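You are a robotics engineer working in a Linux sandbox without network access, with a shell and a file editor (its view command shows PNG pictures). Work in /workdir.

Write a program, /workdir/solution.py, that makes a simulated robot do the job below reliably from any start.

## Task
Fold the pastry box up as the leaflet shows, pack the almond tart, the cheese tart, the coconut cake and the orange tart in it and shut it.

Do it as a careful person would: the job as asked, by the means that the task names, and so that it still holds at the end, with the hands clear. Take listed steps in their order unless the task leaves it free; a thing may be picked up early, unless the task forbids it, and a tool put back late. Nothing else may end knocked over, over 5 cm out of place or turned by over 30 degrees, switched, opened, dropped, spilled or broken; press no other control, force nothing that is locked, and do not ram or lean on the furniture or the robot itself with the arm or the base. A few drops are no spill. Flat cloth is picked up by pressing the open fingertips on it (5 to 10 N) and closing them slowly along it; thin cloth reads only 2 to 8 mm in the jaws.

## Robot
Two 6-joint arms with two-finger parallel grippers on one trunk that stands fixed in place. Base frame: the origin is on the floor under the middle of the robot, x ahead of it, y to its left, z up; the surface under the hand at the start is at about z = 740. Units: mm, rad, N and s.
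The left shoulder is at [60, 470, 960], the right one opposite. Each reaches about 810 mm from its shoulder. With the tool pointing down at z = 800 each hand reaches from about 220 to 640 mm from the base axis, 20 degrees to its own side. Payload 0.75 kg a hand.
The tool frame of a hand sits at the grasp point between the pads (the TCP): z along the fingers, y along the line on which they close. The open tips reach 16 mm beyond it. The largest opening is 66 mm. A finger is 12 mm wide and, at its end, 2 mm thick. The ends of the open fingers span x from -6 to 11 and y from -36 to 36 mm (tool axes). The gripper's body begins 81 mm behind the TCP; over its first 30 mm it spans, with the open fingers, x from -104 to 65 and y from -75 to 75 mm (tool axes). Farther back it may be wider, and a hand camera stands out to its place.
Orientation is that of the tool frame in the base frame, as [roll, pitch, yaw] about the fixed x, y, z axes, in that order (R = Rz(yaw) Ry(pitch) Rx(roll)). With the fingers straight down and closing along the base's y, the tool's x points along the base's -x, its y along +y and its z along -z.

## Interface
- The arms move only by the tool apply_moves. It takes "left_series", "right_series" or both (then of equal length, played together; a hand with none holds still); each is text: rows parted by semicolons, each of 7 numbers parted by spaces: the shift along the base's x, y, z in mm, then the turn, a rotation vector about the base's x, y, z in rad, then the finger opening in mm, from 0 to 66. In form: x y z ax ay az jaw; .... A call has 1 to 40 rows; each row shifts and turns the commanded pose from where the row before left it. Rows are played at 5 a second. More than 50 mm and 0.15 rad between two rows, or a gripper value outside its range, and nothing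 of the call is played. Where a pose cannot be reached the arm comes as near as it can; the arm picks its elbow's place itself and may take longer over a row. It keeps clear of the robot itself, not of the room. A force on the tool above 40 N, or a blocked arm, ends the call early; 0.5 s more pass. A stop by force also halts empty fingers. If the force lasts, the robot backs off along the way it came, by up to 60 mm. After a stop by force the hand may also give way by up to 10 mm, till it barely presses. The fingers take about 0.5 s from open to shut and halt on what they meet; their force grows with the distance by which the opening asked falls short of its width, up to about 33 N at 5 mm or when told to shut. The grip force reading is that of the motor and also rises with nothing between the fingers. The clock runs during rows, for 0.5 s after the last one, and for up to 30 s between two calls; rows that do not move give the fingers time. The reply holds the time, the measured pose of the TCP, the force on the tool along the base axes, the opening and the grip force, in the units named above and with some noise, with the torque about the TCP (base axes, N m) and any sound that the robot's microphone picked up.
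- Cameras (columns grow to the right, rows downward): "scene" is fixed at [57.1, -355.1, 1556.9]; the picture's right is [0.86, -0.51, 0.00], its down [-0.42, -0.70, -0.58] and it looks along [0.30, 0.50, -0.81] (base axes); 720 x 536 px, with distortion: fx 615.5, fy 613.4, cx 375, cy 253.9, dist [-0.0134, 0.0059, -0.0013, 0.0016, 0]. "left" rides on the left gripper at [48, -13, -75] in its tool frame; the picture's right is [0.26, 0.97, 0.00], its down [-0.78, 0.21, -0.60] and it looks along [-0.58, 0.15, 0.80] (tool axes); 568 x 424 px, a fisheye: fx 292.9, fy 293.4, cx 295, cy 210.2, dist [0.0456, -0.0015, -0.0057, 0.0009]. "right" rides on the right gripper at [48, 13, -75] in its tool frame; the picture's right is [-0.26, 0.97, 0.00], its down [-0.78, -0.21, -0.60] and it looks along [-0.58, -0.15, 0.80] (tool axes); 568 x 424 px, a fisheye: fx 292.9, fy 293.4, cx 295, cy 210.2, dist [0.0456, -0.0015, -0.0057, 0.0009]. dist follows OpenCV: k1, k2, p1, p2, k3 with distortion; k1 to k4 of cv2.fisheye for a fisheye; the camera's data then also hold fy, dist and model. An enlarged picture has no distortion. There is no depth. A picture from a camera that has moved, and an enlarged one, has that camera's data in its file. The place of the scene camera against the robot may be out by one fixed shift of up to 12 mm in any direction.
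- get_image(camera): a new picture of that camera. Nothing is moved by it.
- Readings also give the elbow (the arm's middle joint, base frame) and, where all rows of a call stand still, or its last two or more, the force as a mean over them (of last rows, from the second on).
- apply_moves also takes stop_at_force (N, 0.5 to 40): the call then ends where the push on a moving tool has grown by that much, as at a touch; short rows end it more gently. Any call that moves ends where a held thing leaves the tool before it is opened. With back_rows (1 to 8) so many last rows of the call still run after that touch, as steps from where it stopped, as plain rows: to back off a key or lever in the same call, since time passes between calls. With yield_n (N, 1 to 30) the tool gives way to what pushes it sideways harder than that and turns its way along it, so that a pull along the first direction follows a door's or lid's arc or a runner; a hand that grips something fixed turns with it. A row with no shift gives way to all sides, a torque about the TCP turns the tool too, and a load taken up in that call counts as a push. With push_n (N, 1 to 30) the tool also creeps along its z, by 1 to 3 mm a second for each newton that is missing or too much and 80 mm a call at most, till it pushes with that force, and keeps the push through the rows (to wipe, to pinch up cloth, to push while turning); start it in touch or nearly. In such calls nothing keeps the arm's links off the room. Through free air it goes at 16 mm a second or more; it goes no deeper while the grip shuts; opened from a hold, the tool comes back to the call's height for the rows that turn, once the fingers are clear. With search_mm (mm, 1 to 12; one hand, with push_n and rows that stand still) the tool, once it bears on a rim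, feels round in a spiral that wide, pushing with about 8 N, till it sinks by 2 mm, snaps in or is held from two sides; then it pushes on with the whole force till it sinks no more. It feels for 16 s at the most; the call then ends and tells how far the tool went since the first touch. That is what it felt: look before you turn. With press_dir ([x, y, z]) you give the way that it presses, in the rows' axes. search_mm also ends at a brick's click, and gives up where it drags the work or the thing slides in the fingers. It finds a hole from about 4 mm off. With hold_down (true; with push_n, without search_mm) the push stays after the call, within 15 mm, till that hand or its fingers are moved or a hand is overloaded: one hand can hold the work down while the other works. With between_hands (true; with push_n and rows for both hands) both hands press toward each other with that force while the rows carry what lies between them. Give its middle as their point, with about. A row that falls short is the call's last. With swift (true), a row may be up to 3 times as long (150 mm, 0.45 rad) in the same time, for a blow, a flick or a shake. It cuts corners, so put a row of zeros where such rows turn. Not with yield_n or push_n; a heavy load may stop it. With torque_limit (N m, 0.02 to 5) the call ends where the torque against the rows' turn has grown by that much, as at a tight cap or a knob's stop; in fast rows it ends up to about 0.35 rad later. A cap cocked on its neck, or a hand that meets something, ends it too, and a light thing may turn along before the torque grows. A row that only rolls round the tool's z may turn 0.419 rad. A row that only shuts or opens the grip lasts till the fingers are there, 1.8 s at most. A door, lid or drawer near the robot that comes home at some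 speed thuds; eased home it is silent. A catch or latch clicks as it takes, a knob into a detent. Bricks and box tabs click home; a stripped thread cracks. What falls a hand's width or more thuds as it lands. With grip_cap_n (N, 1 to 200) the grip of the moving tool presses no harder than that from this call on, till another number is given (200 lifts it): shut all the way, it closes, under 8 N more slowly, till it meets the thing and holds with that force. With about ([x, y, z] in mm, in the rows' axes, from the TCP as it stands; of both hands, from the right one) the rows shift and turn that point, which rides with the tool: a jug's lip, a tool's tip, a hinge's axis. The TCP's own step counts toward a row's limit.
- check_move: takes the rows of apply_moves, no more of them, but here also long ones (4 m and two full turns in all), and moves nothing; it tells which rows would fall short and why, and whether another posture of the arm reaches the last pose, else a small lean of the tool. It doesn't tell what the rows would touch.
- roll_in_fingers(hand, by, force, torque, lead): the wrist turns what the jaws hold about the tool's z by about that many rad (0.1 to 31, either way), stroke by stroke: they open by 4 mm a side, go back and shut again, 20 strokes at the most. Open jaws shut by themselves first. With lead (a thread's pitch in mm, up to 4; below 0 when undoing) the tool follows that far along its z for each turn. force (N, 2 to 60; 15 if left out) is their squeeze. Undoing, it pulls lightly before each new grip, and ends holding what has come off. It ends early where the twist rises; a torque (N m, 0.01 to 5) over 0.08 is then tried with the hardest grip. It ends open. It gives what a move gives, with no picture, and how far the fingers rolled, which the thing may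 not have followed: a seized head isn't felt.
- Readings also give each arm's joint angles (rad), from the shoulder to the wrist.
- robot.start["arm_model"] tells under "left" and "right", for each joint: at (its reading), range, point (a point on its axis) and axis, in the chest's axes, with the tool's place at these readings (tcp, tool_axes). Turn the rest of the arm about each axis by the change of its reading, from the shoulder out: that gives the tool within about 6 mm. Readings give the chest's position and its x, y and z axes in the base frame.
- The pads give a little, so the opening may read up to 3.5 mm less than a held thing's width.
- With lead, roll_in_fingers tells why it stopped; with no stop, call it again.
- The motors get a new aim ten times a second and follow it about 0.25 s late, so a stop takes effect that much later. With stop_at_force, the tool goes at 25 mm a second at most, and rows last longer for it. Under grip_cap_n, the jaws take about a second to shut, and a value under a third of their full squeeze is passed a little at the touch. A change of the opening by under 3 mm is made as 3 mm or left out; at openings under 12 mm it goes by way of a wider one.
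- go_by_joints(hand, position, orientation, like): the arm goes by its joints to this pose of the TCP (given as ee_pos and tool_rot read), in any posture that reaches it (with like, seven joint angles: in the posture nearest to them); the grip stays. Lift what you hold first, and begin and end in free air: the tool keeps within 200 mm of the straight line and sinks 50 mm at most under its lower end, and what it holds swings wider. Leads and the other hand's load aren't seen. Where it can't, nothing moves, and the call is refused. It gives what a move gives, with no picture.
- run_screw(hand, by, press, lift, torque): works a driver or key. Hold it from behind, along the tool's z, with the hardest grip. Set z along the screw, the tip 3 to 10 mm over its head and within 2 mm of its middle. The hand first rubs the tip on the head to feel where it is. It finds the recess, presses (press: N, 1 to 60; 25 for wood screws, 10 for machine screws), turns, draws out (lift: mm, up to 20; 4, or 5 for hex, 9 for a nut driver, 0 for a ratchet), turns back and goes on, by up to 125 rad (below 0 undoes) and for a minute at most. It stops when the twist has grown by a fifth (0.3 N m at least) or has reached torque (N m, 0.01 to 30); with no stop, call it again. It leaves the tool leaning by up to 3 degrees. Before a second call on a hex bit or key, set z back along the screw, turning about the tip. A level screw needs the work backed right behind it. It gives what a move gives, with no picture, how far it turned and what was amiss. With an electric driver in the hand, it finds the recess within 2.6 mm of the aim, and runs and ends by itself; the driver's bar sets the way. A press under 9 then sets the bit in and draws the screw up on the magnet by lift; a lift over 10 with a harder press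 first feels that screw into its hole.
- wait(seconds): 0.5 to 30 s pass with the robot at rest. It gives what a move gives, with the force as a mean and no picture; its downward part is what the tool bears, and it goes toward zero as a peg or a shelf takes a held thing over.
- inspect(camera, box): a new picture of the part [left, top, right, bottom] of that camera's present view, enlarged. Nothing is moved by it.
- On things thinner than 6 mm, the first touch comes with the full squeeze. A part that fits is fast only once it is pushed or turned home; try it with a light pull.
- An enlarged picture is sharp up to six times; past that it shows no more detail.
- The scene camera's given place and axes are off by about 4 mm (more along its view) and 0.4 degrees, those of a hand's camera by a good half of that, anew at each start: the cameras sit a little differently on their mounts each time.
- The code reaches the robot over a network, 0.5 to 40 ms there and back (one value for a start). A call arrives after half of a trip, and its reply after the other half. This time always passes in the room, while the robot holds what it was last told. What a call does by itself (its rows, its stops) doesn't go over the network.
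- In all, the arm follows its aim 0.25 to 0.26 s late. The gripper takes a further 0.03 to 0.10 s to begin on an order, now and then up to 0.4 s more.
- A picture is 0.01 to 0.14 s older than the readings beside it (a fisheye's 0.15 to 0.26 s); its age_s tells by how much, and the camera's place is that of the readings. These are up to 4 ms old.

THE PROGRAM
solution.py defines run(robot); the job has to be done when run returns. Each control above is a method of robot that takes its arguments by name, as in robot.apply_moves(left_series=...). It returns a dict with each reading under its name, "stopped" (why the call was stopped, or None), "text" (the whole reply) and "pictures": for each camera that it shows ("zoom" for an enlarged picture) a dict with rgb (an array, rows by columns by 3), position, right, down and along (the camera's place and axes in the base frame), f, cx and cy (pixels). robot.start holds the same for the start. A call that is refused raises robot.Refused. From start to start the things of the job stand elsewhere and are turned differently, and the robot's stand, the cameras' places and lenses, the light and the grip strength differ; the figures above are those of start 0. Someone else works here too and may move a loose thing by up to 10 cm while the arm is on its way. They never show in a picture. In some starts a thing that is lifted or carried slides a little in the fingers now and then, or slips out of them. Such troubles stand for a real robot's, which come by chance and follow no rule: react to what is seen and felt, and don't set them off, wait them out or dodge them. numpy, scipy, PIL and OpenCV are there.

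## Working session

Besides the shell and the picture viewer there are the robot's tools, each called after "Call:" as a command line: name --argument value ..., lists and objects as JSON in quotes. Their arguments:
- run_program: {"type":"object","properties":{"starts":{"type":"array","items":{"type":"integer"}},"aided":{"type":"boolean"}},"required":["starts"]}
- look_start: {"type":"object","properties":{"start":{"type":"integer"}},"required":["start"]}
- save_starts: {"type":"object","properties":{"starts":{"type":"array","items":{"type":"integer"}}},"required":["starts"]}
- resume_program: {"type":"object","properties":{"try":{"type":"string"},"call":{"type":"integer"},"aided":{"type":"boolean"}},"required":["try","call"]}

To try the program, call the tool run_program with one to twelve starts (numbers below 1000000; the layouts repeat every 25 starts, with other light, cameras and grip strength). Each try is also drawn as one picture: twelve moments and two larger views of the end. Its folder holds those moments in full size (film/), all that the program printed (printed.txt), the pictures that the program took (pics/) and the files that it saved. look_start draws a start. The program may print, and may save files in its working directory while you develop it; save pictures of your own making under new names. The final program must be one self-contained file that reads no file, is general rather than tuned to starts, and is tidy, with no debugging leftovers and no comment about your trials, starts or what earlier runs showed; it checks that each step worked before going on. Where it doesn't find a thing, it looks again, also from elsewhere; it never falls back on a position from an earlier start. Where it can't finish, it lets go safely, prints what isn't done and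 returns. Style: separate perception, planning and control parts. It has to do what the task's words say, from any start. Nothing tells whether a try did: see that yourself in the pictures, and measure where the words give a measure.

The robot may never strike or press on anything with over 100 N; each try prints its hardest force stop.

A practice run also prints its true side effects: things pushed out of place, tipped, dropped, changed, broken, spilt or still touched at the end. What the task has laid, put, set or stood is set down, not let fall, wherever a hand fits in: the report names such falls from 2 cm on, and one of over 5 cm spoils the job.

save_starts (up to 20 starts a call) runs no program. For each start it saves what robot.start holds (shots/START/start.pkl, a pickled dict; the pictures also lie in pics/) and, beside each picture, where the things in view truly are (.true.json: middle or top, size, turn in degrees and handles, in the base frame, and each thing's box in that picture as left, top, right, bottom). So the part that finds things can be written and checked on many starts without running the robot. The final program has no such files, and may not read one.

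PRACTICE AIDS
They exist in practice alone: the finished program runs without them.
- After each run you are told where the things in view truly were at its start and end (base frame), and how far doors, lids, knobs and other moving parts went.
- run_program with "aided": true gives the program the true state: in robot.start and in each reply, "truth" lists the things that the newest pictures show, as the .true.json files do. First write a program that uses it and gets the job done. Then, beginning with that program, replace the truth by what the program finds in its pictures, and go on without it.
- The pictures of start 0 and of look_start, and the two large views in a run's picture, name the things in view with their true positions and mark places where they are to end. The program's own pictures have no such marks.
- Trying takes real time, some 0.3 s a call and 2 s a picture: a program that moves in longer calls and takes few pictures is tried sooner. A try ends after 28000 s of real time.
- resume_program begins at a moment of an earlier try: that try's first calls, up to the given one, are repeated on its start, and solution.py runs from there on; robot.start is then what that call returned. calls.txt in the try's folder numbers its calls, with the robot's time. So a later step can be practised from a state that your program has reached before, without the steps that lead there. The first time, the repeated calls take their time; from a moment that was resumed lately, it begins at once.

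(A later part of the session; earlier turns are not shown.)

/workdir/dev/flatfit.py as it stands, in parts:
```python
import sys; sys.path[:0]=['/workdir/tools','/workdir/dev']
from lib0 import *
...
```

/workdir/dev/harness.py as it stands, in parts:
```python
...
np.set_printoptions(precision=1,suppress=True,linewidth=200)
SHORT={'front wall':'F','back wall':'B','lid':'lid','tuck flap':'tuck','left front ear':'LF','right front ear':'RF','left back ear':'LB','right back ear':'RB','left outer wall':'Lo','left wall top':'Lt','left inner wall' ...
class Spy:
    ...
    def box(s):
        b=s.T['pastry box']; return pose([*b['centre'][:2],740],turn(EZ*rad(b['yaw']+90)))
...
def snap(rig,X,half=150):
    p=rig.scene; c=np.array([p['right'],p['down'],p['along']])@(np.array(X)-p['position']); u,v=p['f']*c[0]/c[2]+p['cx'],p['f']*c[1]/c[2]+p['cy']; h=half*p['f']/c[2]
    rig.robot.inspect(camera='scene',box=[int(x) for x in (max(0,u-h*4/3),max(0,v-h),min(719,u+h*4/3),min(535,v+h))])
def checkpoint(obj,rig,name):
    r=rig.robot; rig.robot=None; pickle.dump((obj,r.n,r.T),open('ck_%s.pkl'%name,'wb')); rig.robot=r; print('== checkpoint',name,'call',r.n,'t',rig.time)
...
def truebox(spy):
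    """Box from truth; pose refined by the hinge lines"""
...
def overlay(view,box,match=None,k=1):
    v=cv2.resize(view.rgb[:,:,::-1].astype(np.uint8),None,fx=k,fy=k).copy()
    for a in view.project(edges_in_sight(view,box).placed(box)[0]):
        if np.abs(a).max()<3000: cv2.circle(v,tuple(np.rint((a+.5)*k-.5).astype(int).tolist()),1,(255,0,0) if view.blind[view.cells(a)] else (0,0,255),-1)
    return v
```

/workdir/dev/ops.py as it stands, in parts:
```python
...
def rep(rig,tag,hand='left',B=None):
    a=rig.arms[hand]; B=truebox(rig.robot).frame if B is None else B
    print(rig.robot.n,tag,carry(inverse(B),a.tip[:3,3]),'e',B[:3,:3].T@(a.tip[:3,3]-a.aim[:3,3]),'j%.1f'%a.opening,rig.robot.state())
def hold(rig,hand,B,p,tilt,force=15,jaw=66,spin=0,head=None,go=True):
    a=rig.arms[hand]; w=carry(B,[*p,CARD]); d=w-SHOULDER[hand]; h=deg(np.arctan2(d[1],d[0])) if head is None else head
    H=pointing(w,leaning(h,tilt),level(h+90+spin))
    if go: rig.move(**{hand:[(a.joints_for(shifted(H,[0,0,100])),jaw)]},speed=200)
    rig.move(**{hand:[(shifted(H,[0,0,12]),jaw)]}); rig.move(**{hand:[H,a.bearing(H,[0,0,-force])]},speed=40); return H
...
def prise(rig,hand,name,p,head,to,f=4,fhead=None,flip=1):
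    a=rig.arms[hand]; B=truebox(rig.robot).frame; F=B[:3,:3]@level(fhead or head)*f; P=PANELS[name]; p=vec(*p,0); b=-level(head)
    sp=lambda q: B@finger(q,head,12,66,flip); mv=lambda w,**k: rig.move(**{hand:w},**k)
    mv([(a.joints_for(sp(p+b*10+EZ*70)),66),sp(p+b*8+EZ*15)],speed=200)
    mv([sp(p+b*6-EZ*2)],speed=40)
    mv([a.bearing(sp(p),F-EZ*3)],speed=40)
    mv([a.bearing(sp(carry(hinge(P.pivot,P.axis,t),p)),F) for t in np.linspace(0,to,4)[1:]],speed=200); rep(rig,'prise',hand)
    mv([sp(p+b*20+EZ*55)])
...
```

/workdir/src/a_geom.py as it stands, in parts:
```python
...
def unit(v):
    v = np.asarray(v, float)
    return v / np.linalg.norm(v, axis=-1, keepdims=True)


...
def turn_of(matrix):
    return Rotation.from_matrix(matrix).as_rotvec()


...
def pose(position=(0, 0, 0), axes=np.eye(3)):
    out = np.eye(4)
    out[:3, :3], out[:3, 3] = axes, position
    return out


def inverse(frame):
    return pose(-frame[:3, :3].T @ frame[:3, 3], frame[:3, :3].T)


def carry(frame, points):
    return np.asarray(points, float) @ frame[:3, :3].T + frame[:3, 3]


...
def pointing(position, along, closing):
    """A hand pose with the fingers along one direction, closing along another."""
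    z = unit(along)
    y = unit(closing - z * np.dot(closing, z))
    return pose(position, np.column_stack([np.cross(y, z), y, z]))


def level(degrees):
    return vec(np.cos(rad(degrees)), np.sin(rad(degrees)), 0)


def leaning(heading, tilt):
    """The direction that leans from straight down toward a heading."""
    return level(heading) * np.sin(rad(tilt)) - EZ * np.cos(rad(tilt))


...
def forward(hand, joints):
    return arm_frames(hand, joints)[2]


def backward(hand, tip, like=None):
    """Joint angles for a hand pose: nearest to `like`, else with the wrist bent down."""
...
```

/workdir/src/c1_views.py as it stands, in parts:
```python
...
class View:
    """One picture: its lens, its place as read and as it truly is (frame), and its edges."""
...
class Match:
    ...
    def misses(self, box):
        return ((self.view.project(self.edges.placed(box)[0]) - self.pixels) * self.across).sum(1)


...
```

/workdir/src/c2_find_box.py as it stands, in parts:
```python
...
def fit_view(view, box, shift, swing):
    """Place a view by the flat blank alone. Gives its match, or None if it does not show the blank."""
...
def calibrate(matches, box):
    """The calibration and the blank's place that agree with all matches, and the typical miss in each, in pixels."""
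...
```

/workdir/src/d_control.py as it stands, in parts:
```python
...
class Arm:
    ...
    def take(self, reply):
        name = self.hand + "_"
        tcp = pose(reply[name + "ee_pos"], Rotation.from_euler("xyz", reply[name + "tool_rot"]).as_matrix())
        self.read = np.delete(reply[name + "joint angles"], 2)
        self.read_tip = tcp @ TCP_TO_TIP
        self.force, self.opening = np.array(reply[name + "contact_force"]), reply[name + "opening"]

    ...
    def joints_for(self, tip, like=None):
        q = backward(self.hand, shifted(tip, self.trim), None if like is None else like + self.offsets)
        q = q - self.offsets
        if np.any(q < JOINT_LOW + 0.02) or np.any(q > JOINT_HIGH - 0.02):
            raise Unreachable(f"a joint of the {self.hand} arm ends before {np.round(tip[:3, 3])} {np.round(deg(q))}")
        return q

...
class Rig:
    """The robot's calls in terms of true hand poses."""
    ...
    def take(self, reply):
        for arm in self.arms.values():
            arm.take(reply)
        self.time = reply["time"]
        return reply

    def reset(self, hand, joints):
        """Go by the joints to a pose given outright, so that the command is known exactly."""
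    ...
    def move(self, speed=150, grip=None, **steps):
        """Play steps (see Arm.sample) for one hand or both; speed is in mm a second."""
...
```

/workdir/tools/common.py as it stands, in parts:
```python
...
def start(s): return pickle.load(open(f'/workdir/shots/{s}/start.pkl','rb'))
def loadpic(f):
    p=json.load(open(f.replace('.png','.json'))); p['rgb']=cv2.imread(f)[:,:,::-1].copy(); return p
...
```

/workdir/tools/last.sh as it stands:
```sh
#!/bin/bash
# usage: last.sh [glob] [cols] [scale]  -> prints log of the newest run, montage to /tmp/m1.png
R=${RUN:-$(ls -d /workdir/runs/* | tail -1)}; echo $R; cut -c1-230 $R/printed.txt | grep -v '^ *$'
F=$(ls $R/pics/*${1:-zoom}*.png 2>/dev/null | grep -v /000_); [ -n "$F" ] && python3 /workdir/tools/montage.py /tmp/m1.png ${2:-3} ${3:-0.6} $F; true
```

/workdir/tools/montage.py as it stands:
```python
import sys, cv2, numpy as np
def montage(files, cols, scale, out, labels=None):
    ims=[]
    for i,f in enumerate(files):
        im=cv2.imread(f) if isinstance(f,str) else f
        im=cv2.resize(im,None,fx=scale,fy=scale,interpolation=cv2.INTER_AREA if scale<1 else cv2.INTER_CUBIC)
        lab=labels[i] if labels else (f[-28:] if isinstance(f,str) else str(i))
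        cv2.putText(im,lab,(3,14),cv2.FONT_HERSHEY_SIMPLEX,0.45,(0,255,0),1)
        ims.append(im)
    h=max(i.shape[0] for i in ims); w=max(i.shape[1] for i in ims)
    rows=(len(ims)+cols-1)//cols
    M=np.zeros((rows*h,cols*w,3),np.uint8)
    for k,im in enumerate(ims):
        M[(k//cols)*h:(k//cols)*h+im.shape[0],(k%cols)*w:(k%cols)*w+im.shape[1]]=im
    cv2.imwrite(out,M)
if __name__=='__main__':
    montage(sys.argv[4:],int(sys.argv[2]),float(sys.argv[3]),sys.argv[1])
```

```bash
cd /workdir
cat > src/d1_plan.py <<'E'
# ---------------------------------------------------------------------------
# Planning: where the hands go to look
# ---------------------------------------------------------------------------

PARKED = {"left": rad([-5, -10, 92, 0, 88, 0]), "right": rad([15, -10, 90, 0, 90, 0])}
EYE = {"left": vec(45.5, -13, -91), "right": vec(45.5, 13, -91)}

# Swing and tilt of the fingers, their spin (degrees), and the camera's distance.
CALIBRATION_GAZES = {
    "left": [(-75, 50, 30, 450), (-60, 45, 90, 400), (-60, 40, 60, 360), (-105, 30, -15, 390),
             (-30, 15, -45, 360), (30, 25, -90, 350), (90, 35, -90, 350), (150, 5, 60, 320)],
    "right": [(-15, 40, 90, 400), (-30, 30, 60, 450), (45, 45, -30, 450), (45, 50, -45, 420),
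              (30, 50, -60, 450), (30, 40, -60, 440)],
}


def bearing_from(hand, point):
    """The heading of the arm's plane when it reaches for a point."""
    return deg(np.arctan2(*(point - SHOULDER[hand])[1::-1]))


def gaze(hand, target, swing, tilt, spin, distance):
    """The hand pose from which its camera sees a target between the fingertips."""
    heading = bearing_from(hand, target)
    return (pointing(target, leaning(heading + swing, tilt), level(heading + 90 + spin))
            @ pose(unit(EYE[hand]) * distance - EYE[hand]))
E
git mv src/d_control.py src/e_control.py 2>/dev/null || mv src/d_control.py src/e_control.py
cat >> dev/ops.py <<'E'
def calib(robot):
    rig=Rig(Spy(robot)); rig.scene={k:v for k,v in robot.start['pictures']['scene'].items() if k!='rgb'}
    for h in HANDS: rig.reset(h,PARKED[h])
    v=View(rig.robot.get_image(camera='scene')['pictures']['scene'],'scene'); g=Box(345,200,0); ms=[fit_view(v,g,180,50)]
    f=v.read@inverse(v.frame)@g.frame; box=Box(f[0,3],f[1,3],deg(np.arctan2(f[1,0],f[0,0])))
    for h in HANDS:
        a=rig.arms[h]
        for c in CALIBRATION_GAZES[h]:
            rig.move(**{h:[a.joints_for(gaze(h,carry(box.frame,[30,0,0]),*c)),66,66,66]},speed=220)
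            r=rig.take(rig.robot.get_image(camera=h)); m=fit_view(View(r['pictures'][h],h,a.read),box,70,12.5)
            if m: ms.append(m)
            else: print('no fit',h,c)
        rig.move(**{h:[PARKED[h]]},speed=220)
    t=time.time(); cal,box,typ=calibrate(ms,box); tb=truebox(rig.robot)
    with np.printoptions(precision=2):
        print('box',vec(box.x,box.y,box.heading),'true',vec(tb.x,tb.y,tb.heading),'typ',typ,time.time()-t)
        for h in HANDS: rig.arms[h].offsets=cal.offsets[h]; print(h,deg(cal.offsets[h]),cal.mounts[h][:3],deg(cal.mounts[h][3:]))
        print('scene',cal.mounts['scene'][:3],deg(cal.mounts['scene'][3:]))
    rig.cal=cal; rig.box=box
    return rig
E
cat > solution.py <<'E'
import sys; sys.path.insert(0,'/workdir/dev')
from ops import *
import ops
@guarded
def run(robot):
    rig=calib(robot); L,R=rig.arms['left'],rig.arms['right']; B=rig.box.frame
    checkpoint(rig,rig,'cal')
    ops.truebox=lambda s: rig.box
    H=hold(rig,'right',B,(0,-125),35,18); rep(rig,'hold','right')
    prise(rig,'left','left back ear',(92,EAR_EDGE),-90,55)
    snap(rig,carry(B,[90,120,20]),60); rep(rig,'free')
E
```

```text
(no output)
```

Call:
run_program --starts '[3,0,1,7,10]' --aided true

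```text
start 3: the program ran to its end; ended at 8 s after 5 calls; force stops 0; side effects: none; picture: runs/031_start3/film.png
truly, at the start (base frame, mm): pastry box middle [356.0, 138.0, 741.0], turned -75.0 degrees; almond tart middle [341.0, -297.0, 755.0], turned 82.0 degrees; pastry box inside top [360.0, 139.0, 743.0], turned -75.0 degrees; cheese tart middle [430.0, -310.0, 755.0], turned 122.0 degrees; coconut cake middle [355.0, -198.0, 755.0], turned 162.0 degrees; orange tart middle [444.0, -211.0, 755.0], turned -158.0 degrees; small baking tray middle [392.0, -254.0, 745.0], turned -8.0 degrees; red staff t-shirt middle [438.0, -487.0, 784.0], its own corners (two of the hem, then the upper outer ends) [[429.0, -393.0, 744.0], [457.0, -497.0, 742.0], [308.0, -406.0, 752.0], [497.0, -417.0, 741.0]], the middle of its top edge [405.0, -598.0, 745.0], 12% lying open; pastry box right front ear middle [293.0, -3.0, 741.0], turned to -0.0 degrees (shut 90.0, open 0.0); pastry box front wall middle [262.0, 113.0, 741.0], turned to 0.0 degrees (shut 90.0, open 0.0); pastry box right outer wall middle [387.0, 18.0, 741.0], turned to 0.0 degrees (shut 90.0, open 0.0); pastry box right wall top middle [396.0, -15.0, 741.0], turned to 0.0 degrees (shut 90.0, open 0.0); pastry box right inner wall middle [404.0, -47.0, 741.0], turned to 0.0 degrees (shut 90.0, open 0.0); pastry box right back ear middle [479.0, 46.0, 741.0], turned to 0.0 degrees (shut 90.0, open 0.0); pastry box left front ear middle [233.0, 229.0, 741.0], turned to -0.0 degrees (shut 90.0, open 0.0); pastry box back wall middle [450.0, 162.0, 741.0], turned to -0.0 degrees (shut 90.0, open 0.0)
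truly, at the end (base frame, mm): pastry box middle [356.0, 138.0, 741.0], turned -75.0 degrees; almond tart middle [341.0, -297.0, 755.0], turned 82.0 degrees; pastry box inside top [360.0, 139.0, 743.0], turned -75.0 degrees; cheese tart middle [430.0, -310.0, 755.0], turned 122.0 degrees; coconut cake middle [355.0, -198.0, 755.0], turned 162.0 degrees; orange tart middle [444.0, -211.0, 755.0], turned -158.0 degrees; pastry box left inner wall middle [307.0, 323.0, 741.0], turned to 0.0 degrees (shut 90.0, open 0.0); pastry box left back ear middle [418.0, 278.0, 741.0], turned to 0.0 degrees (shut 90.0, open 0.0); pastry box left wall top middle [316.0, 290.0, 741.0], turned to 0.0 degrees (shut 90.0, open 0.0); pastry box left outer wall middle [324.0, 258.0, 741.0], turned to 0.0 degrees (shut 90.0, open 0.0); pastry box left lid wing middle [517.0, 288.0, 741.0], turned to 0.0 degrees (shut 90.0, open 0.0); pastry box left front ear middle [233.0, 229.0, 741.0], turned to -0.0 degrees (shut 90.0, open 0.0); red staff t-shirt middle [438.0, -487.0, 784.0], its own corners (two of the hem, then the upper outer ends) [[429.0, -393.0, 744.0], [457.0, -497.0, 742.0], [308.0, -406.0, 752.0], [497.0, -417.0, 741.0]], the middle of its top edge [405.0, -598.0, 745.0], 12% lying open; pastry box back wall middle [450.0, 162.0, 741.0], turned to -0.0 degrees (shut 90.0, open 0.0); pastry box lid middle [542.0, 186.0, 741.0], turned to 0.0 degrees (shut 90.0, open 0.0); small baking tray middle [392.0, -254.0, 745.0], turned -8.0 degrees
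truly, parts that move: pastry box right front ear turns from 90 (shut) to 0 (open) degrees: -0 at the start, -0 to -0 on the way, -0 at the end; pastry box front wall turns from 90 (shut) to 0 (open) degrees: 0 at the start, 0 to 0 on the way, 0 at the end; pastry box right outer wall turns from 90 (shut) to 0 (open) degrees: 0 at the start, 0 to 0 on the way, 0 at the end; pastry box right wall top turns from 90 (shut) to 0 (open) degrees: 0 at the start, 0 to 0 on the way, 0 at the end; pastry box right inner wall turns from 90 (shut) to 0 (open) degrees: 0 at the start, 0 to 0 on the way, 0 at the end; pastry box right back ear turns from 90 (shut) to 0 (open) degrees: 0 at the start, 0 to 0 on the way, 0 at the end; pastry box left front ear turns from 90 (shut) to 0 (open) degrees: -0 at the start, -0 to -0 on the way, -0 at the end; pastry box back wall turns from 90 (shut) to 0 (open) degrees: -0 at the start, -0 to -0 on the way, -0 at the end

start 0: the program ran to its end; ended at 8 s after 5 calls; force stops 0; side effects: none; picture: runs/031_start0/film.png
truly, at the start (base frame, mm): pastry box middle [307.0, 180.0, 741.0], turned -90.0 degrees; almond tart middle [473.0, -130.0, 755.0], turned -84.0 degrees; pastry box inside top [311.0, 180.0, 743.0], turned -90.0 degrees; cheese tart middle [383.0, -140.0, 755.0], turned -44.0 degrees; coconut cake middle [484.0, -229.0, 755.0], turned -4.0 degrees; orange tart middle [395.0, -239.0, 755.0], turned 36.0 degrees; pastry box back wall middle [404.0, 181.0, 741.0], turned to -0.0 degrees (shut 90.0, open 0.0); pastry box right back ear middle [404.0, 61.0, 741.0], turned to 0.0 degrees (shut 90.0, open 0.0); pastry box lid middle [500.0, 181.0, 741.0], turned to 0.0 degrees (shut 90.0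, open 0.0); pastry box right outer wall middle [308.0, 56.0, 741.0], turned to 0.0 degrees (shut 90.0, open 0.0); pastry box left back ear middle [402.0, 300.0, 741.0], turned to 0.0 degrees (shut 90.0, open 0.0); pastry box right lid wing middle [502.0, 77.0, 741.0], turned to 0.0 degrees (shut 90.0, open 0.0); pastry box right wall top middle [308.0, 22.0, 741.0], turned to 0.0 degrees (shut 90.0, open 0.0); pastry box left outer wall middle [306.0, 304.0, 741.0], turned to 0.0 degrees (shut 90.0, open 0.0); pastry box left lid wing middle [501.0, 286.0, 741.0], turned to 0.0 degrees (shut 90.0, open 0.0); pastry box front wall middle [210.0, 180.0, 741.0], turned to 0.0 degrees (shut 90.0, open 0.0)
truly, at the end (base frame, mm): pastry box middle [307.0, 180.0, 741.0], turned -90.0 degrees; almond tart middle [473.0, -130.0, 755.0], turned -84.0 degrees; pastry box inside top [311.0, 180.0, 743.0], turned -90.0 degrees; cheese tart middle [383.0, -140.0, 755.0], turned -44.0 degrees; coconut cake middle [484.0, -229.0, 755.0], turned -4.0 degrees; orange tart middle [395.0, -239.0, 755.0], turned 36.0 degrees; pastry box left inner wall middle [306.0, 371.0, 741.0], turned to 0.0 degrees (shut 90.0, open 0.0); pastry box left wall top middle [306.0, 338.0, 741.0], turned to 0.0 degrees (shut 90.0, open 0.0); pastry box left outer wall middle [306.0, 304.0, 741.0], turned to 0.0 degrees (shut 90.0, open 0.0); pastry box left back ear middle [402.0, 300.0, 741.0], turned to 0.0 degrees (shut 90.0, open 0.0); pastry box left front ear middle [211.0, 299.0, 741.0], turned to -0.0 degrees (shut 90.0, open 0.0); red staff t-shirt middle [388.0, -437.0, 784.0], its own corners (two of the hem, then the upper outer ends) [[379.0, -343.0, 744.0], [407.0, -447.0, 742.0],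 [258.0, -356.0, 752.0], [447.0, -367.0, 741.0]], the middle of its top edge [355.0, -548.0, 745.0], 12% lying open; pastry box left lid wing middle [501.0, 286.0, 741.0], turned to 0.0 degrees (shut 90.0, open 0.0); pastry box back wall middle [404.0, 181.0, 741.0], turned to -0.0 degrees (shut 90.0, open 0.0); pastry box front wall middle [210.0, 180.0, 741.0], turned to 0.0 degrees (shut 90.0, open 0.0); pastry box lid middle [500.0, 181.0, 741.0], turned to 0.0 degrees (shut 90.0, open 0.0)
truly, parts that move: pastry box back wall turns from 90 (shut) to 0 (open) degrees: -0 at the start, -0 to -0 on the way, -0 at the end; pastry box right back ear turns from 90 (shut) to 0 (open) degrees: 0 at the start, 0 to 0 on the way, 0 at the end; pastry box lid turns from 90 (shut) to 0 (open) degrees: 0 at the start, 0 to 0 on the way, 0 at the end; pastry box right outer wall turns from 90 (shut) to 0 (open) degrees: 0 at the start, 0 to 0 on the way, 0 at the end; pastry box left back ear turns from 90 (shut) to 0 (open) degrees: 0 at the start, 0 to 0 on the way, 0 at the end; pastry box right lid wing turns from 90 (shut) to 0 (open) degrees: 0 at the start, 0 to 0 on the way, 0 at the end; pastry box right wall top turns from 90 (shut) to 0 (open) degrees: 0 at the start, 0 to 0 on the way, 0 at the end; pastry box left outer wall turns from 90 (shut) to 0 (open) degrees: 0 at the start, 0 to 0 on the way, 0 at the end

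start 1: the program ran to its end; ended at 9 s after 5 calls; force stops 0; side effects: none; picture: runs/031_start1/film.png
truly, at the start (base frame, mm): pastry box middle [311.0, 190.0, 741.0], turned -53.0 degrees; almond tart middle [358.0, -209.0, 755.0], turned 111.0 degrees; pastry box inside top [314.0, 192.0, 743.0], turned -53.0 degrees; cheese tart middle [443.0, -177.0, 755.0], turned 151.0 degrees; coconut cake middle [323.0, -116.0, 755.0], turned -169.0 degrees; orange tart middle [407.0, -83.0, 755.0], turned -129.0 degrees; red staff t-shirt middle [388.0, -387.0, 784.0], its own corners (two of the hem, then the upper outer ends) [[379.0, -293.0, 744.0], [407.0, -397.0, 742.0], [258.0, -306.0, 752.0], [447.0, -317.0, 741.0]], the middle of its top edge [355.0, -498.0, 745.0], 12% lying open; small baking tray middle [383.0, -146.0, 745.0], turned 21.0 degrees; pastry box front wall middle [234.0, 132.0, 741.0], turned to 0.0 degrees (shut 90.0, open 0.0); pastry box right front ear middle [306.0, 36.0, 741.0], turned to -0.0 degrees (shut 90.0, open 0.0); pastry box right outer wall middle [386.0, 90.0, 741.0], turned to 0.0 degrees (shut 90.0, open 0.0); pastry box right wall top middle [406.0, 63.0, 741.0], turned to 0.0 degrees (shut 90.0, open 0.0); pastry box right inner wall middle [426.0, 37.0, 741.0], turned to 0.0 degrees (shut 90.0, open 0.0); pastry box left front ear middle [163.0, 228.0, 741.0], turned to -0.0 degrees (shut 90.0, open 0.0); pastry box back wall middle [389.0, 248.0, 741.0], turned to -0.0 degrees (shut 90.0, open 0.0); pastry box left outer wall middle [237.0, 289.0, 741.0], turned to 0.0 degrees (shut 90.0, open 0.0)
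truly, at the end (base frame, mm): pastry box middle [311.0, 190.0, 741.0], turned -53.0 degrees; almond tart middle [358.0, -209.0, 755.0], turned 111.0 degrees; pastry box inside top [314.0, 192.0, 743.0], turned -53.0 degrees; cheese tart middle [443.0, -177.0, 755.0], turned 151.0 degrees; coconut cake middle [323.0, -116.0, 755.0], turned -169.0 degrees; orange tart middle [407.0, -83.0, 755.0], turned -129.0 degrees; pastry box left back ear middle [316.0, 343.0, 741.0], turned to 0.0 degrees (shut 90.0, open 0.0); pastry box left lid wing middle [404.0, 390.0, 741.0], turned to 0.0 degrees (shut 90.0, open 0.0); pastry box left inner wall middle [197.0, 343.0, 741.0], turned to 0.0 degrees (shut 90.0, open 0.0); pastry box left wall top middle [217.0, 316.0, 741.0], turned to 0.0 degrees (shut 90.0, open 0.0); red staff t-shirt middle [388.0, -387.0, 784.0], its own corners (two of the hem, then the upper outer ends) [[379.0, -293.0, 744.0], [407.0, -397.0, 742.0], [258.0, -306.0, 752.0], [447.0, -317.0, 741.0]], the middle of its top edge [355.0, -498.0, 745.0], 12% lying open; pastry box left outer wall middle [237.0, 289.0, 741.0], turned to 0.0 degrees (shut 90.0, open 0.0); pastry box lid middle [465.0, 305.0, 741.0], turned to 0.0 degrees (shut 90.0, open 0.0); pastry box back wall middle [389.0, 248.0, 741.0], turned to -0.0 degrees (shut 90.0, open 0.0); pastry box tuck flap middle [539.0, 360.0, 741.0], turned to -0.0 degrees (shut 90.0, open 0.0); pastry box left front ear middle [163.0, 228.0, 741.0], turned to -0.0 degrees (shut 90.0, open 0.0)
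truly, parts that move: pastry box front wall turns from 90 (shut) to 0 (open) degrees: 0 at the start, 0 to 0 on the way, 0 at the end; pastry box right front ear turns from 90 (shut) to 0 (open) degrees: -0 at the start, -0 to -0 on the way, -0 at the end; pastry box right outer wall turns from 90 (shut) to 0 (open) degrees: 0 at the start, 0 to 0 on the way, 0 at the end; pastry box right wall top turns from 90 (shut) to 0 (open) degrees: 0 at the start, 0 to 0 on the way, 0 at the end; pastry box right inner wall turns from 90 (shut) to 0 (open) degrees: 0 at the start, 0 to 0 on the way, 0 at the end; pastry box left front ear turns from 90 (shut) to 0 (open) degrees: -0 at the start, -0 to -0 on the way, -0 at the end; pastry box back wall turns from 90 (shut) to 0 (open) degrees: -0 at the start, -0 to -0 on the way, -0 at the end; pastry box left outer wall turns from 90 (shut) to 0 (open) degrees: 0 at the start, 0 to 0 on the way, 0 at the end

start 7: the program ran to its end; ended at 9 s after 5 calls; force stops 0; side effects: none; picture: runs/031_start7/film.png
truly, at the start (base frame, mm): pastry box middle [371.0, 314.0, 741.0], turned -122.0 degrees; almond tart middle [505.0, -91.0, 755.0], turned -150.0 degrees; pastry box inside top [374.0, 312.0, 743.0], turned -122.0 degrees; cheese tart middle [460.0, -13.0, 755.0], turned -110.0 degrees; coconut cake middle [418.0, -141.0, 755.0], turned -70.0 degrees; orange tart middle [373.0, -63.0, 755.0], turned -30.0 degrees; pastry box right outer wall middle [306.0, 209.0, 741.0], turned to 0.0 degrees (shut 90.0, open 0.0); pastry box back wall middle [454.0, 263.0, 741.0], turned to -0.0 degrees (shut 90.0, open 0.0); pastry box right back ear middle [390.0, 162.0, 741.0], turned to 0.0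 degrees (shut 90.0, open 0.0); pastry box right wall top middle [288.0, 180.0, 741.0], turned to 0.0 degrees (shut 90.0, open 0.0); pastry box right inner wall middle [271.0, 151.0, 741.0], turned to 0.0 degrees (shut 90.0, open 0.0); pastry box front wall middle [288.0, 365.0, 741.0], turned to 0.0 degrees (shut 90.0, open 0.0); pastry box right front ear middle [227.0, 262.0, 741.0], turned to -0.0 degrees (shut 90.0, open 0.0); pastry box right lid wing middle [482.0, 123.0, 741.0], turned to 0.0 degrees (shut 90.0, open 0.0); pastry box lid middle [535.0, 214.0, 741.0], turned to 0.0 degrees (shut 90.0, open 0.0); pastry box left outer wall middle [436.0, 420.0, 741.0], turned to 0.0 degrees (shut 90.0, open 0.0)
truly, at the end (base frame, mm): pastry box middle [371.0, 314.0, 741.0], turned -122.0 degrees; almond tart middle [505.0, -91.0, 755.0], turned -150.0 degrees; pastry box inside top [374.0, 312.0, 743.0], turned -122.0 degrees; cheese tart middle [460.0, -13.0, 755.0], turned -110.0 degrees; coconut cake middle [418.0, -141.0, 755.0], turned -70.0 degrees; orange tart middle [373.0, -63.0, 755.0], turned -30.0 degrees; pastry box left front ear middle [352.0, 466.0, 741.0], turned to -0.0 degrees (shut 90.0, open 0.0); pastry box front wall middle [288.0, 365.0, 741.0], turned to 0.0 degrees (shut 90.0, open 0.0); pastry box left outer wall middle [436.0, 420.0, 741.0], turned to 0.0 degrees (shut 90.0, open 0.0); pastry box left wall top middle [453.0, 449.0, 741.0], turned to 0.0 degrees (shut 90.0, open 0.0); pastry box left inner wall middle [471.0, 477.0, 741.0], turned to 0.0 degrees (shut 90.0, open 0.0); red staff t-shirt middle [388.0, -337.0, 784.0], its own corners (two of the hem, then the upper outer ends) [[379.0, -243.0, 744.0], [407.0,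 -347.0, 742.0], [258.0, -256.0, 752.0], [447.0, -267.0, 741.0]], the middle of its top edge [355.0, -448.0, 745.0], 12% lying open; pastry box left back ear middle [515.0, 366.0, 741.0], turned to 0.0 degrees (shut 90.0, open 0.0); pastry box right front ear middle [227.0, 262.0, 741.0], turned to -0.0 degrees (shut 90.0, open 0.0); pastry box back wall middle [454.0, 263.0, 741.0], turned to -0.0 degrees (shut 90.0, open 0.0); pastry box right outer wall middle [306.0, 209.0, 741.0], turned to 0.0 degrees (shut 90.0, open 0.0)
truly, parts that move: pastry box right outer wall turns from 90 (shut) to 0 (open) degrees: 0 at the start, 0 to 0 on the way, 0 at the end; pastry box back wall turns from 90 (shut) to 0 (open) degrees: -0 at the start, -0 to -0 on the way, -0 at the end; pastry box right back ear turns from 90 (shut) to 0 (open) degrees: 0 at the start, 0 to 0 on the way, 0 at the end; pastry box right wall top turns from 90 (shut) to 0 (open) degrees: 0 at the start, 0 to 0 on the way, 0 at the end; pastry box right inner wall turns from 90 (shut) to 0 (open) degrees: 0 at the start, 0 to 0 on the way, 0 at the end; pastry box front wall turns from 90 (shut) to 0 (open) degrees: 0 at the start, 0 to 0 on the way, 0 at the end; pastry box right front ear turns from 90 (shut) to 0 (open) degrees: -0 at the start, -0 to -0 on the way, -0 at the end; pastry box right lid wing turns from 90 (shut) to 0 (open) degrees: 0 at the start, 0 to 0 on the way, 0 at the end

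start 10: the program ran to its end; ended at 8 s after 5 calls; force stops 0; side effects: none; picture: runs/031_start10/film.png
truly, at the start (base frame, mm): pastry box middle [317.0, 126.0, 741.0], turned -70.0 degrees; almond tart middle [247.0, -181.0, 755.0], turned 12.0 degrees; pastry box inside top [320.0, 127.0, 743.0], turned -70.0 degrees; cheese tart middle [265.0, -269.0, 755.0], turned 52.0 degrees; coconut cake middle [345.0, -160.0, 755.0], turned 92.0 degrees; orange tart middle [363.0, -248.0, 755.0], turned 132.0 degrees; pastry box right outer wall middle [359.0, 9.0, 741.0], turned to 0.0 degrees (shut 90.0, open 0.0); pastry box right wall top middle [370.0, -23.0, 741.0], turned to 0.0 degrees (shut 90.0, open 0.0); pastry box right back ear middle [447.0, 45.0, 741.0], turned to 0.0 degrees (shut 90.0, open 0.0); pastry box back wall middle [408.0, 158.0, 741.0], turned to -0.0 degrees (shut 90.0, open 0.0); red staff t-shirt middle [388.0, -437.0, 784.0], its own corners (two of the hem, then the upper outer ends) [[379.0, -343.0, 744.0], [407.0, -447.0, 742.0], [258.0, -356.0, 752.0], [447.0, -367.0, 741.0]], the middle of its top edge [355.0, -548.0, 745.0], 12% lying open; pastry box right front ear middle [267.0, -20.0, 741.0], turned to -0.0 degrees (shut 90.0, open 0.0); pastry box front wall middle [226.0, 93.0, 741.0], turned to 0.0 degrees (shut 90.0, open 0.0); pastry box right inner wall middle [381.0, -54.0, 741.0], turned to 0.0 degrees (shut 90.0, open 0.0); small baking tray middle [305.0, -215.0, 745.0], turned -78.0 degrees; pastry box left outer wall middle [275.0, 242.0, 741.0], turned to 0.0 degrees (shut 90.0, open 0.0)
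truly, at the end (base frame, mm): pastry box middle [317.0, 126.0, 741.0], turned -70.0 degrees; almond tart middle [247.0, -181.0, 755.0], turned 12.0 degrees; pastry box inside top [320.0, 127.0, 743.0], turned -70.0 degrees; cheese tart middle [265.0, -269.0, 755.0], turned 52.0 degrees; coconut cake middle [345.0, -160.0, 755.0], turned 92.0 degrees; orange tart middle [363.0, -248.0, 755.0], turned 132.0 degrees; pastry box left back ear middle [366.0, 271.0, 741.0], turned to 0.0 degrees (shut 90.0, open 0.0); pastry box left inner wall middle [252.0, 305.0, 741.0], turned to 0.0 degrees (shut 90.0, open 0.0); pastry box left wall top middle [263.0, 274.0, 741.0], turned to 0.0 degrees (shut 90.0, open 0.0); pastry box left lid wing middle [464.0, 290.0, 741.0], turned to 0.0 degrees (shut 90.0, open 0.0); pastry box left outer wall middle [275.0, 242.0, 741.0], turned to 0.0 degrees (shut 90.0, open 0.0); red staff t-shirt middle [388.0, -437.0, 784.0], its own corners (two of the hem, then the upper outer ends) [[379.0, -343.0, 744.0], [407.0, -447.0, 742.0], [258.0, -356.0, 752.0], [447.0, -367.0, 741.0]], the middle of its top edge [355.0, -548.0, 745.0], 12% lying open; pastry box back wall middle [408.0, 158.0, 741.0], turned to -0.0 degrees (shut 90.0, open 0.0); pastry box lid middle [498.0, 191.0, 741.0], turned to 0.0 degrees (shut 90.0, open 0.0); pastry box left front ear middle [186.0, 206.0, 741.0], turned to -0.0 degrees (shut 90.0, open 0.0); pastry box tuck flap middle [584.0, 222.0, 741.0], turned to -0.0 degrees (shut 90.0, open 0.0)
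truly, parts that move: pastry box right outer wall turns from 90 (shut) to 0 (open) degrees: 0 at the start, 0 to 0 on the way, 0 at the end; pastry box right wall top turns from 90 (shut) to 0 (open) degrees: 0 at the start, 0 to 0 on the way, 0 at the end; pastry box right back ear turns from 90 (shut) to 0 (open) degrees: 0 at the start, 0 to 0 on the way, 0 at the end; pastry box back wall turns from 90 (shut) to 0 (open) degrees: -0 at the start, -0 to -0 on the way, -0 at the end; pastry box right front ear turns from 90 (shut) to 0 (open) degrees: -0 at the start, -0 to -0 on the way, -0 at the end; pastry box front wall turns from 90 (shut) to 0 (open) degrees: 0 at the start, 0 to 0 on the way, 0 at the end; pastry box right inner wall turns from 90 (shut) to 0 (open) degrees: 0 at the start, 0 to 0 on the way, 0 at the end; pastry box left outer wall turns from 90 (shut) to 0 (open) degrees: 0 at the start, 0 to 0 on the way, 0 at the end
```

```bash
cd /workdir; RUN=runs/031_start3 tools/last.sh none | tail -12
```

```text
         ~^^^^^^^
  File "solution.py", line 6, in run
    rig=calib(robot); L,R=rig.arms['left'],rig.arms['right']; B=rig.box.frame
  File "/workdir/dev/ops.py", line 44, in calib
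    r=rig.take(rig.robot.get_image(camera=h)); m=fit_view(View(r['pictures'][h],h,a.read),box,70,12.5)
  File "/workdir/src/e_control.py", line 105, in take
    arm.take(reply)
    ~~~~~~~~^^^^^^^
  File "/workdir/src/e_control.py", line 19, in take
    tcp = pose(reply[name + "ee_pos"], Rotation.from_euler("xyz", reply[name + "tool_rot"]).as_matrix())
               ~~~~~^^^^^^^^^^^^^^^^^
KeyError: 'left_ee_pos'
```

```bash
cd /workdir; sed -i "s/,66,66,66\]},speed=220)/]},speed=220); rig.take(rig.robot.wait(seconds=0.5))/; s/r=rig.take(rig.robot.get_image(camera=h))/r=rig.robot.get_image(camera=h)/" dev/ops.py; grep -n "get_image\|wait" dev/ops.py
```

```text
38:    v=View(rig.robot.get_image(camera='scene')['pictures']['scene'],'scene'); g=Box(345,200,0); ms=[fit_view(v,g,180,50)]
43:            rig.move(**{h:[a.joints_for(gaze(h,carry(box.frame,[30,0,0]),*c))]},speed=220); rig.take(rig.robot.wait(seconds=0.5))
44:            r=rig.robot.get_image(camera=h); m=fit_view(View(r['pictures'][h],h,a.read),box,70,12.5)
```

Call:
run_program --starts '[0]' --aided true

```text
start 0: the program ran to its end; ended at 110 s after 56 calls; force stops 0; side effects: pastry box right side is still touched; picture: runs/032_start0/film.png
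truly, at the start (base frame, mm): pastry box middle [307.0, 180.0, 741.0], turned -90.0 degrees; almond tart middle [473.0, -130.0, 755.0], turned -84.0 degrees; pastry box inside top [311.0, 180.0, 743.0], turned -90.0 degrees; cheese tart middle [383.0, -140.0, 755.0], turned -44.0 degrees; coconut cake middle [484.0, -229.0, 755.0], turned -4.0 degrees; orange tart middle [395.0, -239.0, 755.0], turned 36.0 degrees; pastry box back wall middle [404.0, 181.0, 741.0], turned to -0.0 degrees (shut 90.0, open 0.0); pastry box right back ear middle [404.0, 61.0, 741.0], turned to 0.0 degrees (shut 90.0, open 0.0); pastry box lid middle [500.0, 181.0, 741.0], turned to 0.0 degrees (shut 90.0, open 0.0); pastry box right outer wall middle [308.0, 56.0, 741.0], turned to 0.0 degrees (shut 90.0, open 0.0); pastry box left back ear middle [402.0, 300.0, 741.0], turned to 0.0 degrees (shut 90.0, open 0.0); pastry box right lid wing middle [502.0, 77.0, 741.0], turned to 0.0 degrees (shut 90.0, open 0.0); pastry box right wall top middle [308.0, 22.0, 741.0], turned to 0.0 degrees (shut 90.0, open 0.0); pastry box left outer wall middle [306.0, 304.0, 741.0], turned to 0.0 degrees (shut 90.0, open 0.0); pastry box left lid wing middle [501.0, 286.0, 741.0], turned to 0.0 degrees (shut 90.0, open 0.0); pastry box front wall middle [210.0, 180.0, 741.0], turned to 0.0 degrees (shut 90.0, open 0.0)
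truly, at the end (base frame, mm): pastry box middle [308.0, 180.0, 742.0], turned -90.0 degrees; almond tart middle [473.0, -130.0, 755.0], turned -84.0 degrees; pastry box inside top [312.0, 180.0, 743.0], turned -90.0 degrees; cheese tart middle [383.0, -140.0, 755.0], turned -44.0 degrees; coconut cake middle [484.0, -229.0, 755.0], turned -4.0 degrees; orange tart middle [395.0, -239.0, 755.0], turned 36.0 degrees; pastry box right outer wall middle [308.0, 56.0, 741.0], turned to -0.0 degrees (shut 90.0, open 0.0); pastry box right wall top middle [308.0, 22.0, 741.0], turned to 0.3 degrees (shut 90.0, open 0.0); pastry box right inner wall middle [308.0, -11.0, 742.0], turned to -0.0 degrees (shut 90.0, open 0.0); pastry box left back ear middle [404.0, 296.0, 756.0], turned to 28.8 degrees (shut 90.0, open 0.0); pastry box right front ear middle [212.0, 60.0, 742.0], turned to 0.0 degrees (shut 90.0, open 0.0); pastry box right back ear middle [404.0, 60.0, 742.0], turned to 0.0 degrees (shut 90.0, open 0.0); pastry box left wall top middle [308.0, 338.0, 742.0], turned to -0.0 degrees (shut 90.0, open 0.0); pastry box left outer wall middle [308.0, 304.0, 742.0], turned to 0.0 degrees (shut 90.0, open 0.0); pastry box left inner wall middle [308.0, 371.0, 742.0], turned to -0.0 degrees (shut 90.0, open 0.0); pastry box left lid wing middle [502.0, 285.0, 742.0], turned to 0.0 degrees (shut 90.0, open 0.0)
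truly, parts that move: pastry box back wall turns from 90 (shut) to 0 (open) degrees: -0 at the start, -0 to -0 on the way, -0 at the end; pastry box right back ear turns from 90 (shut) to 0 (open) degrees: 0 at the start, 0 to 0 on the way, 0 at the end; pastry box lid turns from 90 (shut) to 0 (open) degrees: 0 at the start, 0 to 0 on the way, 0 at the end; pastry box right outer wall turns from 90 (shut) to 0 (open) degrees: 0 at the start, 0 to 0 on the way, -0 at the end; pastry box left back ear turns from 90 (shut) to 0 (open) degrees: 0 at the start, 0 to 64.3 on the way, 28.8 at the end; pastry box right lid wing turns from 90 (shut) to 0 (open) degrees: 0 at the start, 0 to 0 on the way, 0 at the end; pastry box right wall top turns from 90 (shut) to 0 (open) degrees: 0 at the start, 0 to 0.3 on the way, 0.3 at the end; pastry box left outer wall turns from 90 (shut) to 0 (open) degrees: 0 at the start, 0 to 0 on the way, 0 at the end
```

```bash
cd /workdir; tools/last.sh '[te]' 5 0.45
```

```text
/workdir/runs/032_start0
box [303.19 178.73   0.5 ] true [306.88 179.95   0.35] typ [0.54 0.64 0.55 0.54 0.67 0.55 0.46 0.49 0.51 0.42 0.34 0.82 0.44 0.51 0.53] 1.3588213920593262
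left [ 0.06  0.6  -0.72  1.09  1.35 -1.58] [-1.47  1.27 -1.11] [-0.03 -0.15 -0.07]
right [ 1.37  0.23 -0.39 -3.54  0.58  5.27] [0.59 0.09 1.52] [-0.21  0.02  0.05]
scene [-1.18  3.58  0.97] [-0.34 -0.27 -0.44]
== checkpoint cal call 47 t 89.4
50 hold [  -1.3 -121.8    8.7] e [11.4 30.  42. ] j66.1 box [308, 181, 742] 0 t0 
54 prise [93.  82.6 64.1] e [6.7 6.1 2.8] j66.1 box [308, 180, 741] 0 t0 LB=64.3
56 free [ 92.  139.8  59. ] e [-0.  -0.2 -2.9] j66.1 box [308, 180, 742] 0 t0 LB=28.8
```

```bash
cd /workdir; cat > dev/caldata.py <<'E'
from harness import *
import common as C
def load(run,box):
    """matches of the calibration pictures of a run (joints by IK of the camera's place)"""
    ms=[]; st=C.start(int(run.split('start')[1])%25); mount={}
    for h in HANDS:
        a=Arm(h); a.take(st); mount[h]=inverse(a.read_tip)@View(st['pictures'][h],h).read
    for f in sorted(glob.glob('/workdir/runs/%s/pics/*.png'%run))[3:18]:
        cam=f.split('_')[-1][:-4]; v=View(C.loadpic(f),cam)
        if cam!='scene': v.joints=backward(cam,v.read@inverse(mount[cam]))
        m=fit_view(v,box,70,12.5); v.maps={}; v.own=v.frame; ms.append(m)
    return ms
E
cat > /tmp/t3.py <<'E'
import sys; sys.path.insert(0,'/workdir/dev')
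from caldata import *
for s in (0,3,7,12):
    st=C.start(s); a=Arm('left'); a.take(st); b=Arm('right'); b.take(st); print(st['chest position'],a.read_tip[:3,3]-forward('left',a.read)[:3,3],b.read_tip[:3,3]-forward('right',b.read)[:3,3],(inverse(a.read_tip)@View(st['pictures']['left'],'left').read)[:3,3])
box=Box(307.4,180.2,0.4); ms=load('032_start0',box); pickle.dump(ms,open('/tmp/ms0.pkl','wb'))
cal,b,typ=calibrate(ms,box); print(b.x,b.y,b.heading)
np.set_printoptions(precision=2)
for m in ms:
    v=m.view; D=inverse(b.frame)@v.frame@inverse(v.own)@box.frame; v.frame=v.own
    print(v.camera,None if v.joints is None else deg(v.joints).round(),D[:3,3],deg(turn_of(D[:3,:3])),np.percentile(abs(m.misses(box)),60).round(2),len(m.pixels))
from montage import montage
montage([overlay(m.view,box) for m in ms[1:]],5,.5,'/tmp/m1.png')
E
python3 /tmp/t3.py
```

```text
[-0.0, -0.1, 960.0] [ 0.1  0.  -0.1] [ 0.4 -0.1 -0.1] [ 45.5 -11.2 -91.8]
[0.1, -0.0, 960.0] [ 0.5  0.1 -0.3] [-0.3  0.1 -0.2] [ 43.5 -13.4 -92. ]
[-0.1, 0.1, 960.0] [ 0.8  0.2 -0.1] [ 0.1 -0.3 -0.6] [ 46.4 -12.  -91.6]
[0.2, 0.0, 960.0] [-0.   0.3 -0.4] [ 0.1  0.  -0.1] [ 43.2 -11.7 -92.4]
303.02384070873865 178.5668732804407 0.46137573838391693
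scene None [ 0.74  1.01 -1.26] [ 0.09 -0.14 -0.24] 0.4 423
left [-11.   2. 108.  36. 104. -20.] [ 0.26 -0.17  1.02] [ 0.34  0.08 -0.09] 0.51 454
left [  8.  -1. 109.  45.  83.  51.] [-0.27  0.2  -0.16] [ 0.55  0.   -0.06] 0.33 294
left [ 13. -10. 125.  42.  72.  19.] [ 0.39  0.04 -0.27] [ 0.17 -0.08  0.12] 0.5 384
left [ 11.  11.  94.  19.  98. -51.] [-0.34  0.01  0.69] [ 0.4   0.37 -0.08] 0.49 313
left [ 17. -19. 134.  15.  58. -79.] [ 0.36 -0.11  0.17] [0.1  0.02 0.03] 0.45 364
left [ 41. -23. 136. -15.  46. -88.] [ 0.05 -0.2  -0.05] [ 0.05 -0.08 -0.02] 0.39 344
left [ 69.  11.  96. -32.  89. -61.] [ 0.02  0.07 -0.99] [-0.06 -0.44 -0.05] 0.3 335
left [61. 16. 91. -1. 78. 76.] [-0.17 -0.75 -1.31] [ 0.42 -0.44  0.04] 0.28 276
right [ 59.  12. 105. -12.  25. -93.] [-0.2  -0.79  0.71] [0.07 0.03 0.05] 0.32 350
right [ 70.   5. 100. -21.  51. -47.] [ 0.25 -0.58 -0.54] [ 0.21 -0.09  0.11] 0.3 413
right [ 41.   9. 110.  53.  57. -29.] [ 10.47  10.55 -20.49] [ 0.55 -2.47 -0.03] 0.6 333
right [ 44.  14. 105.  59.  56. -11.] [ 0.24  0.76 -1.96] [ 0.27 -0.32 -0.04] 0.44 394
right [ 56.  -0. 120.  62.  34.   5.] [0.26 2.45 0.3 ] [-0.48  0.13 -0.07] 0.55 447
right [ 63.   7. 101.  32.  42.  39.] [-0.3  -0.37  0.7 ] [0.19 0.16 0.2 ] 0.49 427
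```

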